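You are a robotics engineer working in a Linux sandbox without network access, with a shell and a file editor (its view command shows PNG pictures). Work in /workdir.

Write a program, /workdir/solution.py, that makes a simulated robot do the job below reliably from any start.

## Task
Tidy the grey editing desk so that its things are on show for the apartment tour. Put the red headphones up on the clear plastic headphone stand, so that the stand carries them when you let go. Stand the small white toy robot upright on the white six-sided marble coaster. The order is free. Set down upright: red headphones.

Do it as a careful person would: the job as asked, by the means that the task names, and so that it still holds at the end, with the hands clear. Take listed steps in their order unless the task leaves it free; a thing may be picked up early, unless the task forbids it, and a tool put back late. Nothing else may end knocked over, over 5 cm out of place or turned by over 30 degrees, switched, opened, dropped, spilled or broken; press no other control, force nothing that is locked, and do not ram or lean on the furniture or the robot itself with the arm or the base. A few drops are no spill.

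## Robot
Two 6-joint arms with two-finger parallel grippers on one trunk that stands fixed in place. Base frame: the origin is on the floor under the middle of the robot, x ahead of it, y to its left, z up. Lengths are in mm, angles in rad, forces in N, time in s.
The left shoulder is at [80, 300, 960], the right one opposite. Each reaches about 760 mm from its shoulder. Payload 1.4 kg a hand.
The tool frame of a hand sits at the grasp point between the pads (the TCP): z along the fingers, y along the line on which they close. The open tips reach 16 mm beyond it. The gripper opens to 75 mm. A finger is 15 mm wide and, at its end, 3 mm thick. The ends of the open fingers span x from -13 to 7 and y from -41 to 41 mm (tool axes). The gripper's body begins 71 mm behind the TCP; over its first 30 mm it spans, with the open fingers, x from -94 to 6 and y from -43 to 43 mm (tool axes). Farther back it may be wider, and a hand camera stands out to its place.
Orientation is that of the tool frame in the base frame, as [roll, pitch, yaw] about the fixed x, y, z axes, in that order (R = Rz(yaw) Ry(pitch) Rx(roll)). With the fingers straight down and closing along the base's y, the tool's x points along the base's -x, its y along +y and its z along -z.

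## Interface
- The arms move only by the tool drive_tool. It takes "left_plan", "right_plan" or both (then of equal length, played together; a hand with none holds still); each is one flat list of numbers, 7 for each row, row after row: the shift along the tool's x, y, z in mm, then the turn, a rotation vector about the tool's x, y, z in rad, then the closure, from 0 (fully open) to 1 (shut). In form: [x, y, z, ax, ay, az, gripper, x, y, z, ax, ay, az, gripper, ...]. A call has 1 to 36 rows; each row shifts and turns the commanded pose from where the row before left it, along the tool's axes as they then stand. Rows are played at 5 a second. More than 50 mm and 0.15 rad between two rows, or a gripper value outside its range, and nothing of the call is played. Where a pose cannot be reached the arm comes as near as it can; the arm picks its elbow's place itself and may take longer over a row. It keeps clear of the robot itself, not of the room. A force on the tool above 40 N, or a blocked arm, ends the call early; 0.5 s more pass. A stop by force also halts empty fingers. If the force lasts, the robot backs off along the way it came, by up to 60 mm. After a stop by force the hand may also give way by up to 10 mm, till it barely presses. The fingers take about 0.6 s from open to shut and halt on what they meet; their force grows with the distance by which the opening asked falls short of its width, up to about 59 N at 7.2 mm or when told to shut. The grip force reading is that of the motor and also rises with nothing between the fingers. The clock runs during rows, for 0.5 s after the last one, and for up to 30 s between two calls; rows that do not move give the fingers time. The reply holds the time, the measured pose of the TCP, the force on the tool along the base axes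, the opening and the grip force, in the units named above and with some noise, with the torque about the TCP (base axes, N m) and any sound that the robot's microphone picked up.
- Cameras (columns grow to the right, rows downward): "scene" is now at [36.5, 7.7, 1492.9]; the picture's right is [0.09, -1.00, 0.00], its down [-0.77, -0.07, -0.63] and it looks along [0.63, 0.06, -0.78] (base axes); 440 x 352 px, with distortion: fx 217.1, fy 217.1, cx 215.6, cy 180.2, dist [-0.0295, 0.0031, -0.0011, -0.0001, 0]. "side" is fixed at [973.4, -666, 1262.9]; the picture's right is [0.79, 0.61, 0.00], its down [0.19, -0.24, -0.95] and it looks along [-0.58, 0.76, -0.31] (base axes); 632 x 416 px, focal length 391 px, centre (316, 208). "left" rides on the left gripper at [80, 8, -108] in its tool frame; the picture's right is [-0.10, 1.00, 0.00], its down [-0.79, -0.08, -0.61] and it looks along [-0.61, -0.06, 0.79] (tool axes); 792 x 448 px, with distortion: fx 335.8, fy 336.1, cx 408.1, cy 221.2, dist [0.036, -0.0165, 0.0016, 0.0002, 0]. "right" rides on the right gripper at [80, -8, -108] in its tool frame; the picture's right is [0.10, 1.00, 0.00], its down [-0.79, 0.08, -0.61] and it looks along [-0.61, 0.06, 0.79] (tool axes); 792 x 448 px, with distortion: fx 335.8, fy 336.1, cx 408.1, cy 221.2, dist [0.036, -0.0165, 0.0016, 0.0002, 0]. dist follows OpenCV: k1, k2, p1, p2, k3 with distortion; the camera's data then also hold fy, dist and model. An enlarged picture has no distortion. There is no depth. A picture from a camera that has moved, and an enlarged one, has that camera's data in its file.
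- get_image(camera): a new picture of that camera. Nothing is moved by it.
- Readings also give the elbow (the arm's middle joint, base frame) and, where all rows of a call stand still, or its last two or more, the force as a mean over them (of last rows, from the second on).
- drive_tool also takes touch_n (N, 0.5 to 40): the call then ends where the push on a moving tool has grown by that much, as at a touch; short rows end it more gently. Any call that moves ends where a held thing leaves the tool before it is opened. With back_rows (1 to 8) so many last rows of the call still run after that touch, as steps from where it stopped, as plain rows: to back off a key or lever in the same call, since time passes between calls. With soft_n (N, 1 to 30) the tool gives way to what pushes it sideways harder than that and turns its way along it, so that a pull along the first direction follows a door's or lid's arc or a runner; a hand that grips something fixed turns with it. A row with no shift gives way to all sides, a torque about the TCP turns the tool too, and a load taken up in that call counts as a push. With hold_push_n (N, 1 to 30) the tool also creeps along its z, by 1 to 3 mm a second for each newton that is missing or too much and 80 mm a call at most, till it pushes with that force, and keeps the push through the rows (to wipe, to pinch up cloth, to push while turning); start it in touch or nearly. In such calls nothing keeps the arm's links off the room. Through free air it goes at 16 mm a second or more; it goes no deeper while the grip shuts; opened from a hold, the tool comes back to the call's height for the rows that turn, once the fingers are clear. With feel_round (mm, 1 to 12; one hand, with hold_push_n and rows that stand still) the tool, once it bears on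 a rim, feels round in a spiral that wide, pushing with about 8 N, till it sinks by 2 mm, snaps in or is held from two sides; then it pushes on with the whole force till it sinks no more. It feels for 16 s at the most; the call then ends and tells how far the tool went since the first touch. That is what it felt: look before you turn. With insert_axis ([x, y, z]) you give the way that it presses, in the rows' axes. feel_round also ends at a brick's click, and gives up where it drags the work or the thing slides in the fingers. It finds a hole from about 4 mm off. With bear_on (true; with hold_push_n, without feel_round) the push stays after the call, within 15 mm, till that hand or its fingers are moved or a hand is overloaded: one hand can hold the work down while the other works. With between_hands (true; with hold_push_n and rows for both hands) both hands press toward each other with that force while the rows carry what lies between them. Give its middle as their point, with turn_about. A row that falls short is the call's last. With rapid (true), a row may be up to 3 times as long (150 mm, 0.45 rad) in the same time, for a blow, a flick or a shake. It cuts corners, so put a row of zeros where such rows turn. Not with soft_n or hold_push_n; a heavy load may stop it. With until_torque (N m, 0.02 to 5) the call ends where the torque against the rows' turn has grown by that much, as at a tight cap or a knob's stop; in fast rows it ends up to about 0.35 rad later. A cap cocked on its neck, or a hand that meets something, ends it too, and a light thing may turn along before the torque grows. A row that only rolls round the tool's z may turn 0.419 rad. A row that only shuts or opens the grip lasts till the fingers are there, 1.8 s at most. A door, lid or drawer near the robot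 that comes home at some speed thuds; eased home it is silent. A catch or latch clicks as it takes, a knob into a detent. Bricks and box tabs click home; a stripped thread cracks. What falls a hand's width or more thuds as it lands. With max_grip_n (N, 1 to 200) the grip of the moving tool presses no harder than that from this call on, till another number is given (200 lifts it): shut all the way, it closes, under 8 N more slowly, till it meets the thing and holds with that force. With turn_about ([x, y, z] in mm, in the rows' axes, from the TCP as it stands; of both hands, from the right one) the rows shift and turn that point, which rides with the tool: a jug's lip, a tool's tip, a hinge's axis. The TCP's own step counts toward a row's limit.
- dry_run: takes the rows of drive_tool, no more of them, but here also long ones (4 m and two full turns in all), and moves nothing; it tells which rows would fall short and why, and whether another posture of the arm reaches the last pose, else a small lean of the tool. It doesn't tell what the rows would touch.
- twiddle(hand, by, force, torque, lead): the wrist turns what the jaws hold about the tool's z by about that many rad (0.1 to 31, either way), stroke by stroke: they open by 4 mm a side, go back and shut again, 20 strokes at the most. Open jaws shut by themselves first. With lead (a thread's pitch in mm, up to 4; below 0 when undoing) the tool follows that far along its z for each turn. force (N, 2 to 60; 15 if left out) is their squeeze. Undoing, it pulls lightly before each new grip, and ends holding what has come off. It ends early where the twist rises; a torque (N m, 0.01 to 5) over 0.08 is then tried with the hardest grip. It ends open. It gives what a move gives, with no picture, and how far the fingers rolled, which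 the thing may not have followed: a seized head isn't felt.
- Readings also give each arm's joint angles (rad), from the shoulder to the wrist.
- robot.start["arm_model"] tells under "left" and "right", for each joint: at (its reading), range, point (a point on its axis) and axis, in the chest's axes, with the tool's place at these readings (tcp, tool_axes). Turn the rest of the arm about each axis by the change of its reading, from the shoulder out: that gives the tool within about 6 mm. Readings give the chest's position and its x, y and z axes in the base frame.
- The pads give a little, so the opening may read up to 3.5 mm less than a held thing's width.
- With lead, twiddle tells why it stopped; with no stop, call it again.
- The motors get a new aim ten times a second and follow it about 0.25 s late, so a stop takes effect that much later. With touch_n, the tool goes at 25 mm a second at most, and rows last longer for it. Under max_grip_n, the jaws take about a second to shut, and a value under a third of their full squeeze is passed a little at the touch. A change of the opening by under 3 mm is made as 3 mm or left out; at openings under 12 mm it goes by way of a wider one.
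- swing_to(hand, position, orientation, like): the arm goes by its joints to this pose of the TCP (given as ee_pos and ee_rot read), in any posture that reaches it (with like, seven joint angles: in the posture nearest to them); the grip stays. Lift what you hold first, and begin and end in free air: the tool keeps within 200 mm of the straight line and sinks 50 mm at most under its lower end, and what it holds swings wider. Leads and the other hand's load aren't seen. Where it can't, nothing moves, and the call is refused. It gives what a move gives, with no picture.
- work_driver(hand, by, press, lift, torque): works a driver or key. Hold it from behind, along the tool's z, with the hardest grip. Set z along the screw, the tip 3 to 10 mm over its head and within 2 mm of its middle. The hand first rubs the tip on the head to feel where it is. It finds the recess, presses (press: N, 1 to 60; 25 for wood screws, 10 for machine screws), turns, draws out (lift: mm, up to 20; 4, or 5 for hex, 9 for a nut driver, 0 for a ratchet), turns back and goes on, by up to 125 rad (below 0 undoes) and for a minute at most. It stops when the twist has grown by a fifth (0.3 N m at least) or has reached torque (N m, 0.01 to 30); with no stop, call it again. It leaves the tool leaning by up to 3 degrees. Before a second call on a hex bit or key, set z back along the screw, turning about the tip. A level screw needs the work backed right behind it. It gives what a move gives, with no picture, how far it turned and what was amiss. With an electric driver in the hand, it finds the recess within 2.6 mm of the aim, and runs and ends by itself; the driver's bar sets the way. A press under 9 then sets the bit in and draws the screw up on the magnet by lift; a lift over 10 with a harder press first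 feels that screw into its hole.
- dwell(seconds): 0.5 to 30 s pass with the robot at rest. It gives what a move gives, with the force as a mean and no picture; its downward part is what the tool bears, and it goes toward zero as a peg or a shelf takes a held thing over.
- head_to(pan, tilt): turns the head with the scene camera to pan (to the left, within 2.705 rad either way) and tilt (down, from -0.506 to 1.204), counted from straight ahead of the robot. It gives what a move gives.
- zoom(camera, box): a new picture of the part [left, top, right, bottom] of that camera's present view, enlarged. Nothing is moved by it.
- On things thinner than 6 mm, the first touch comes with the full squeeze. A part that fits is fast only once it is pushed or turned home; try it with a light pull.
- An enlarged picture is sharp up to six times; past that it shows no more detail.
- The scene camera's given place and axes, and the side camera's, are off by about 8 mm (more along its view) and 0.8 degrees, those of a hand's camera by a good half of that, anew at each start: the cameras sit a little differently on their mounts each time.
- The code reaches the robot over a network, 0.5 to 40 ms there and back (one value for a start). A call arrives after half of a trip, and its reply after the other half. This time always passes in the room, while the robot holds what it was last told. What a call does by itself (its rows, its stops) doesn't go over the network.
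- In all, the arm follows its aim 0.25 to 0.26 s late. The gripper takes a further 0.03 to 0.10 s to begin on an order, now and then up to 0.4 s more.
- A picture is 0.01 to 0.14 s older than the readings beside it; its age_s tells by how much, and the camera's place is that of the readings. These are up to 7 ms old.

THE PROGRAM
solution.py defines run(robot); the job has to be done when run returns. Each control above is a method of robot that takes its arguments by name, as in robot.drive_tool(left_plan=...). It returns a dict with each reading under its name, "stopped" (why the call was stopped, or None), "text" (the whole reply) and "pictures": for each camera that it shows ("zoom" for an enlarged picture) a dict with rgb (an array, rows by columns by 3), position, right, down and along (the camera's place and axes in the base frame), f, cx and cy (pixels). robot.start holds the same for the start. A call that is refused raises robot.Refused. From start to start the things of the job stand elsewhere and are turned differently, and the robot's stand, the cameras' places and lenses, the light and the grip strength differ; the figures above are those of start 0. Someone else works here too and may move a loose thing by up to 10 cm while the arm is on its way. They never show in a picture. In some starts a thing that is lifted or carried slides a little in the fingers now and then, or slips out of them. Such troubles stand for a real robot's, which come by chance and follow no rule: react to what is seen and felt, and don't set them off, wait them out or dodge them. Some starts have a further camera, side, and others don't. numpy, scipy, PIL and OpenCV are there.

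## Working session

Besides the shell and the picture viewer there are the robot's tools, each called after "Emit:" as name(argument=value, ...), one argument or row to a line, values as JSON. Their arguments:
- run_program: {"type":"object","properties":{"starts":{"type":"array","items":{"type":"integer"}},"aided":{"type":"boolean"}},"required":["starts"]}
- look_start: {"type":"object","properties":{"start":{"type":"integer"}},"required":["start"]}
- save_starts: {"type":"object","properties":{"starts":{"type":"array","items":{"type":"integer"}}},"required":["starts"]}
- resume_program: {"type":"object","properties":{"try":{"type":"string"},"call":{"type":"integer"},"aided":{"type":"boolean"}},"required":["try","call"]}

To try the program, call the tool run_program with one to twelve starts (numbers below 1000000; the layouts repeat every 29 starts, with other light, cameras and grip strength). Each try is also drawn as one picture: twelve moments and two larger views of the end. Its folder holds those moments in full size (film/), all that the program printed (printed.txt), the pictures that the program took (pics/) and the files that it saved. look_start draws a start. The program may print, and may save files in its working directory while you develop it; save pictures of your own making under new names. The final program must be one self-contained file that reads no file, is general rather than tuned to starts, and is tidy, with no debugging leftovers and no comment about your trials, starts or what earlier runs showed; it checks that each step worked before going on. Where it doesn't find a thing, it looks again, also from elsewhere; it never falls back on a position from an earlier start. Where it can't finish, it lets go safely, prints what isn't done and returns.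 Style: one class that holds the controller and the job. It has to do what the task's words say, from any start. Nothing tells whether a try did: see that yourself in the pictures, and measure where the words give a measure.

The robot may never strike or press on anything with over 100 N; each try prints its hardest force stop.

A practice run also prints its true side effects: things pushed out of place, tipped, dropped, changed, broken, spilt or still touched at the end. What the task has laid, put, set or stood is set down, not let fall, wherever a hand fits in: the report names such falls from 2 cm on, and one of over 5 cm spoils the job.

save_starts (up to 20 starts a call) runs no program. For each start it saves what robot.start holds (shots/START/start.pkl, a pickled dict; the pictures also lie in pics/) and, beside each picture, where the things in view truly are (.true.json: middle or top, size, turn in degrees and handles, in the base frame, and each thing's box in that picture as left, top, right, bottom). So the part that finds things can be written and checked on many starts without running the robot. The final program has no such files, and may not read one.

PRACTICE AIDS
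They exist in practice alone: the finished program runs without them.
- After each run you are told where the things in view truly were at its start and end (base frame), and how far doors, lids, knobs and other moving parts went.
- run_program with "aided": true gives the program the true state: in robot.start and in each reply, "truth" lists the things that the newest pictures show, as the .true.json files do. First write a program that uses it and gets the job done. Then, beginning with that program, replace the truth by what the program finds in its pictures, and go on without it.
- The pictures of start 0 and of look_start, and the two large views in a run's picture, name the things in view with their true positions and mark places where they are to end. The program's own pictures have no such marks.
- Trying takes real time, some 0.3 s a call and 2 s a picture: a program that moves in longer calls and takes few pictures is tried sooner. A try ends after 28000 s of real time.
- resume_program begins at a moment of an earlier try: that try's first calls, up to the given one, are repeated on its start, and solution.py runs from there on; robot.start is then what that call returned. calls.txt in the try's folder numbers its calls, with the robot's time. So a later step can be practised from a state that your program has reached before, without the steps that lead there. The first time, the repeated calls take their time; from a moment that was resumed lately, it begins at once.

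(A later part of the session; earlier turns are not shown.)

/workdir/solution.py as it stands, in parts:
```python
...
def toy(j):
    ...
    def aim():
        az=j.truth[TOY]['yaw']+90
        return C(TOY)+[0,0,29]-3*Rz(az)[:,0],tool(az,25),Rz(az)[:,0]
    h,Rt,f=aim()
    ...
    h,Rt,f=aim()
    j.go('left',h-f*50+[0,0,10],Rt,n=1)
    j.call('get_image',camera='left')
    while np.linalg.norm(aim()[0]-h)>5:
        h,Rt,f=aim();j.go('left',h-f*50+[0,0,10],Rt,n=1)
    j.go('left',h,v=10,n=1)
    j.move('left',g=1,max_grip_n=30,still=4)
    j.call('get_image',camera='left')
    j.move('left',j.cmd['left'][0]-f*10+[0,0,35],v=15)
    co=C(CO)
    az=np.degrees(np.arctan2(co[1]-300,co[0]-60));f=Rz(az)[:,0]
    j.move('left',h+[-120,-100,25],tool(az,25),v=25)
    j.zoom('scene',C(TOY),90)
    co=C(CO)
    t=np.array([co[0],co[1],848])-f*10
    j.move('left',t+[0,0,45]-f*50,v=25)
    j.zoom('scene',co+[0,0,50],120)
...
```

View /workdir/v/a.png

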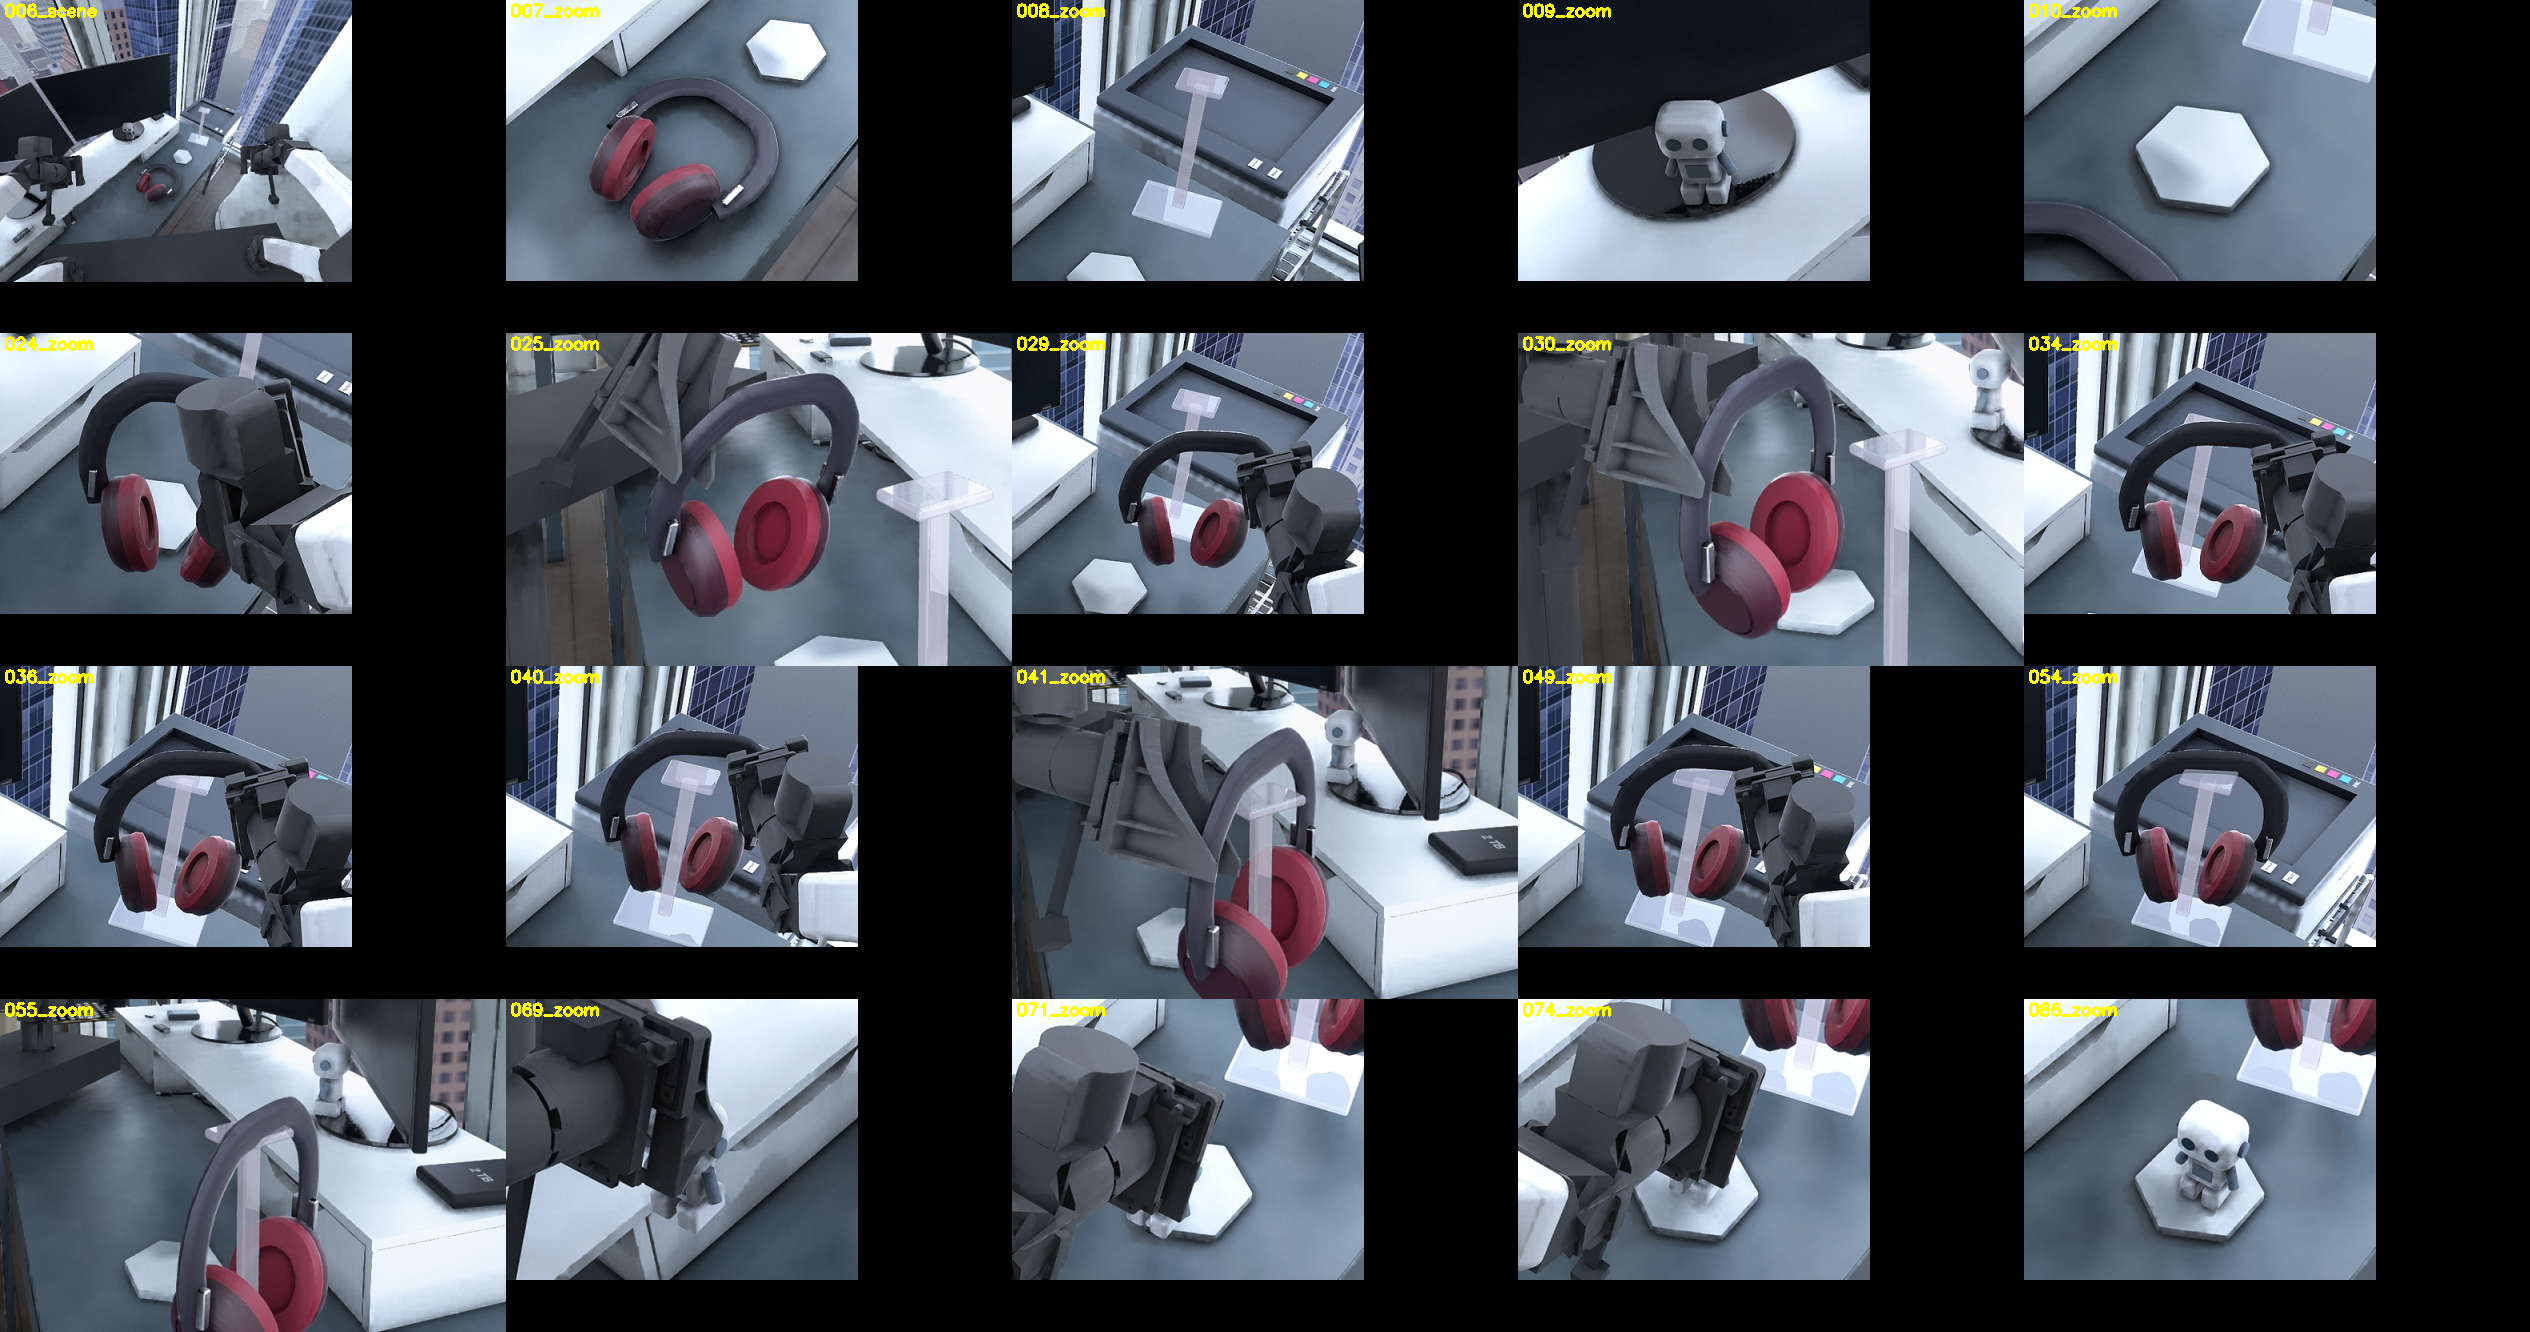

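View /workdir/v/b.png

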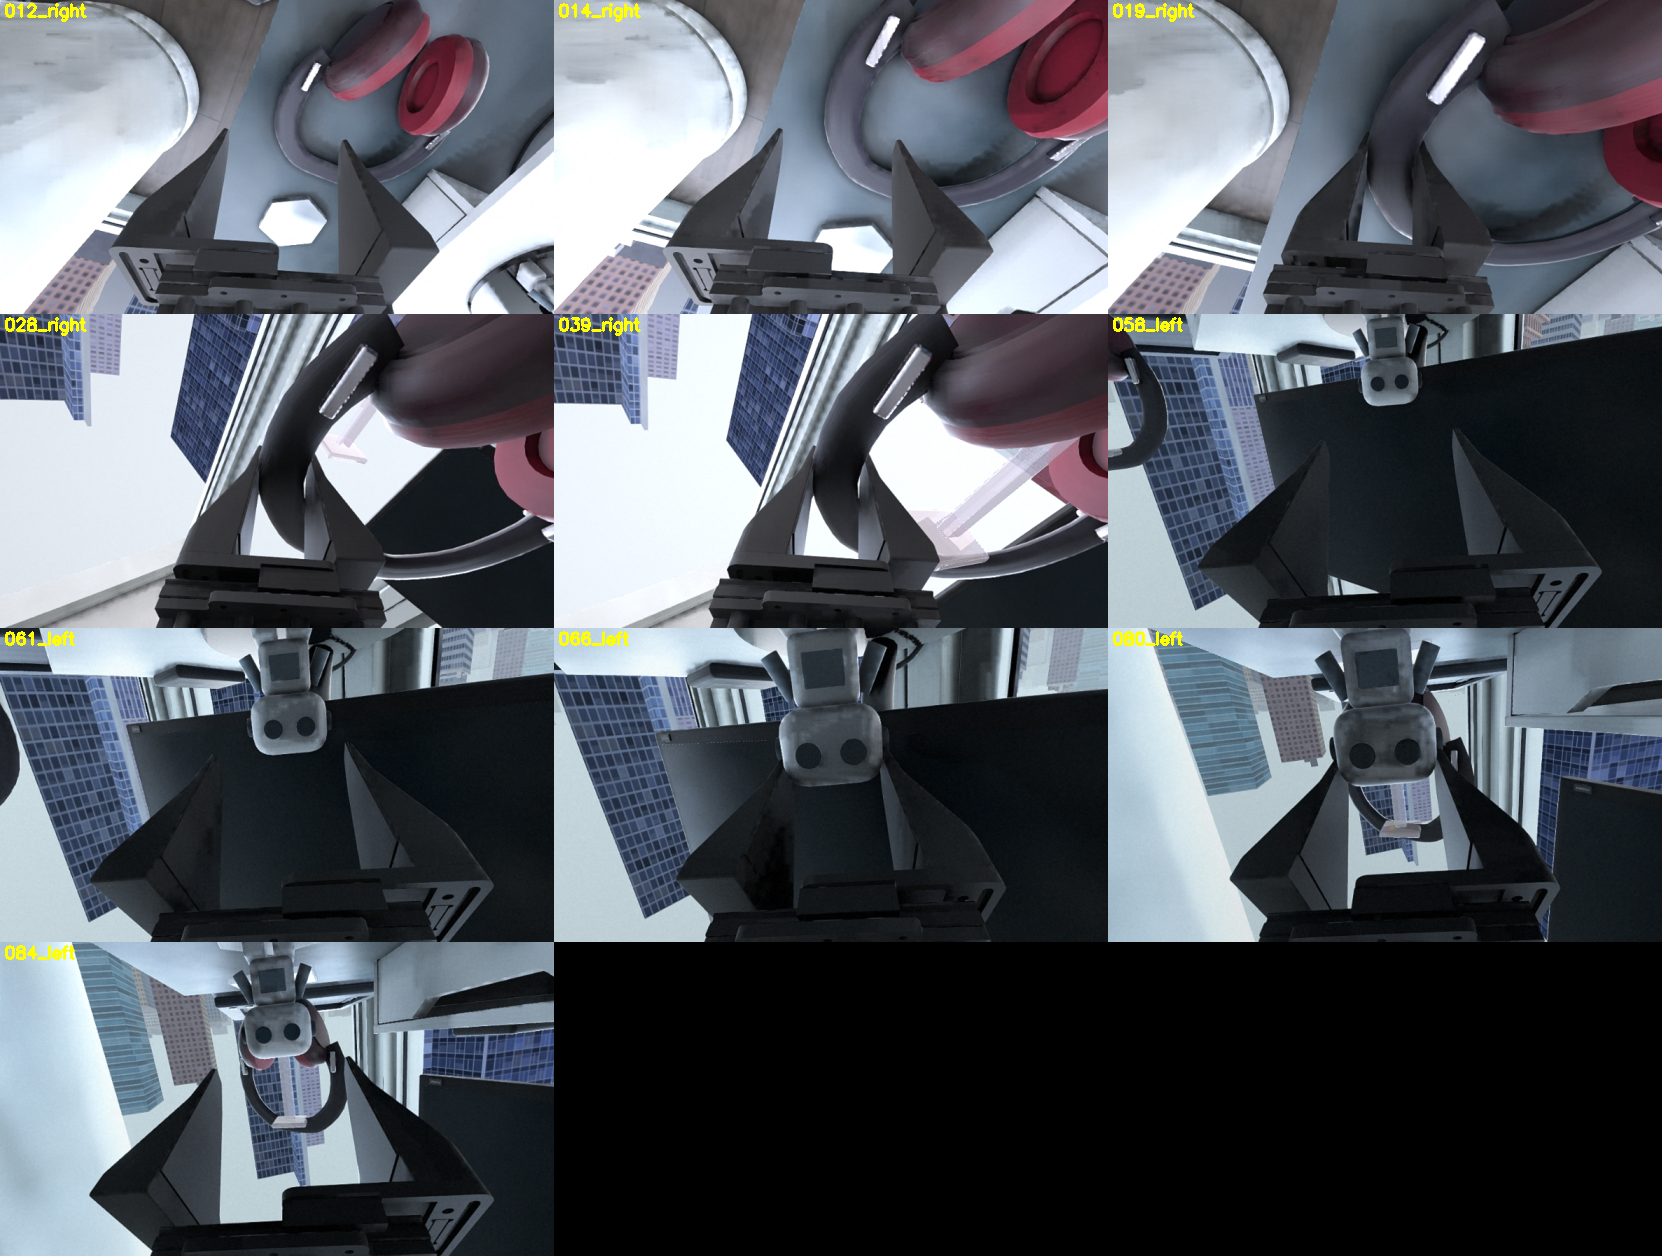

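```bash
cd /workdir; sed -i "s/j.cmd\['left'\]\[0\]-f\*10+\[0,0,35\]/j.cmd['left'][0]-f*10+[0,0,50]/; s/\[0,0,29\]-3\*Rz/[0,0,27]-6*Rz/" solution.py
```

```text
(no output)
```

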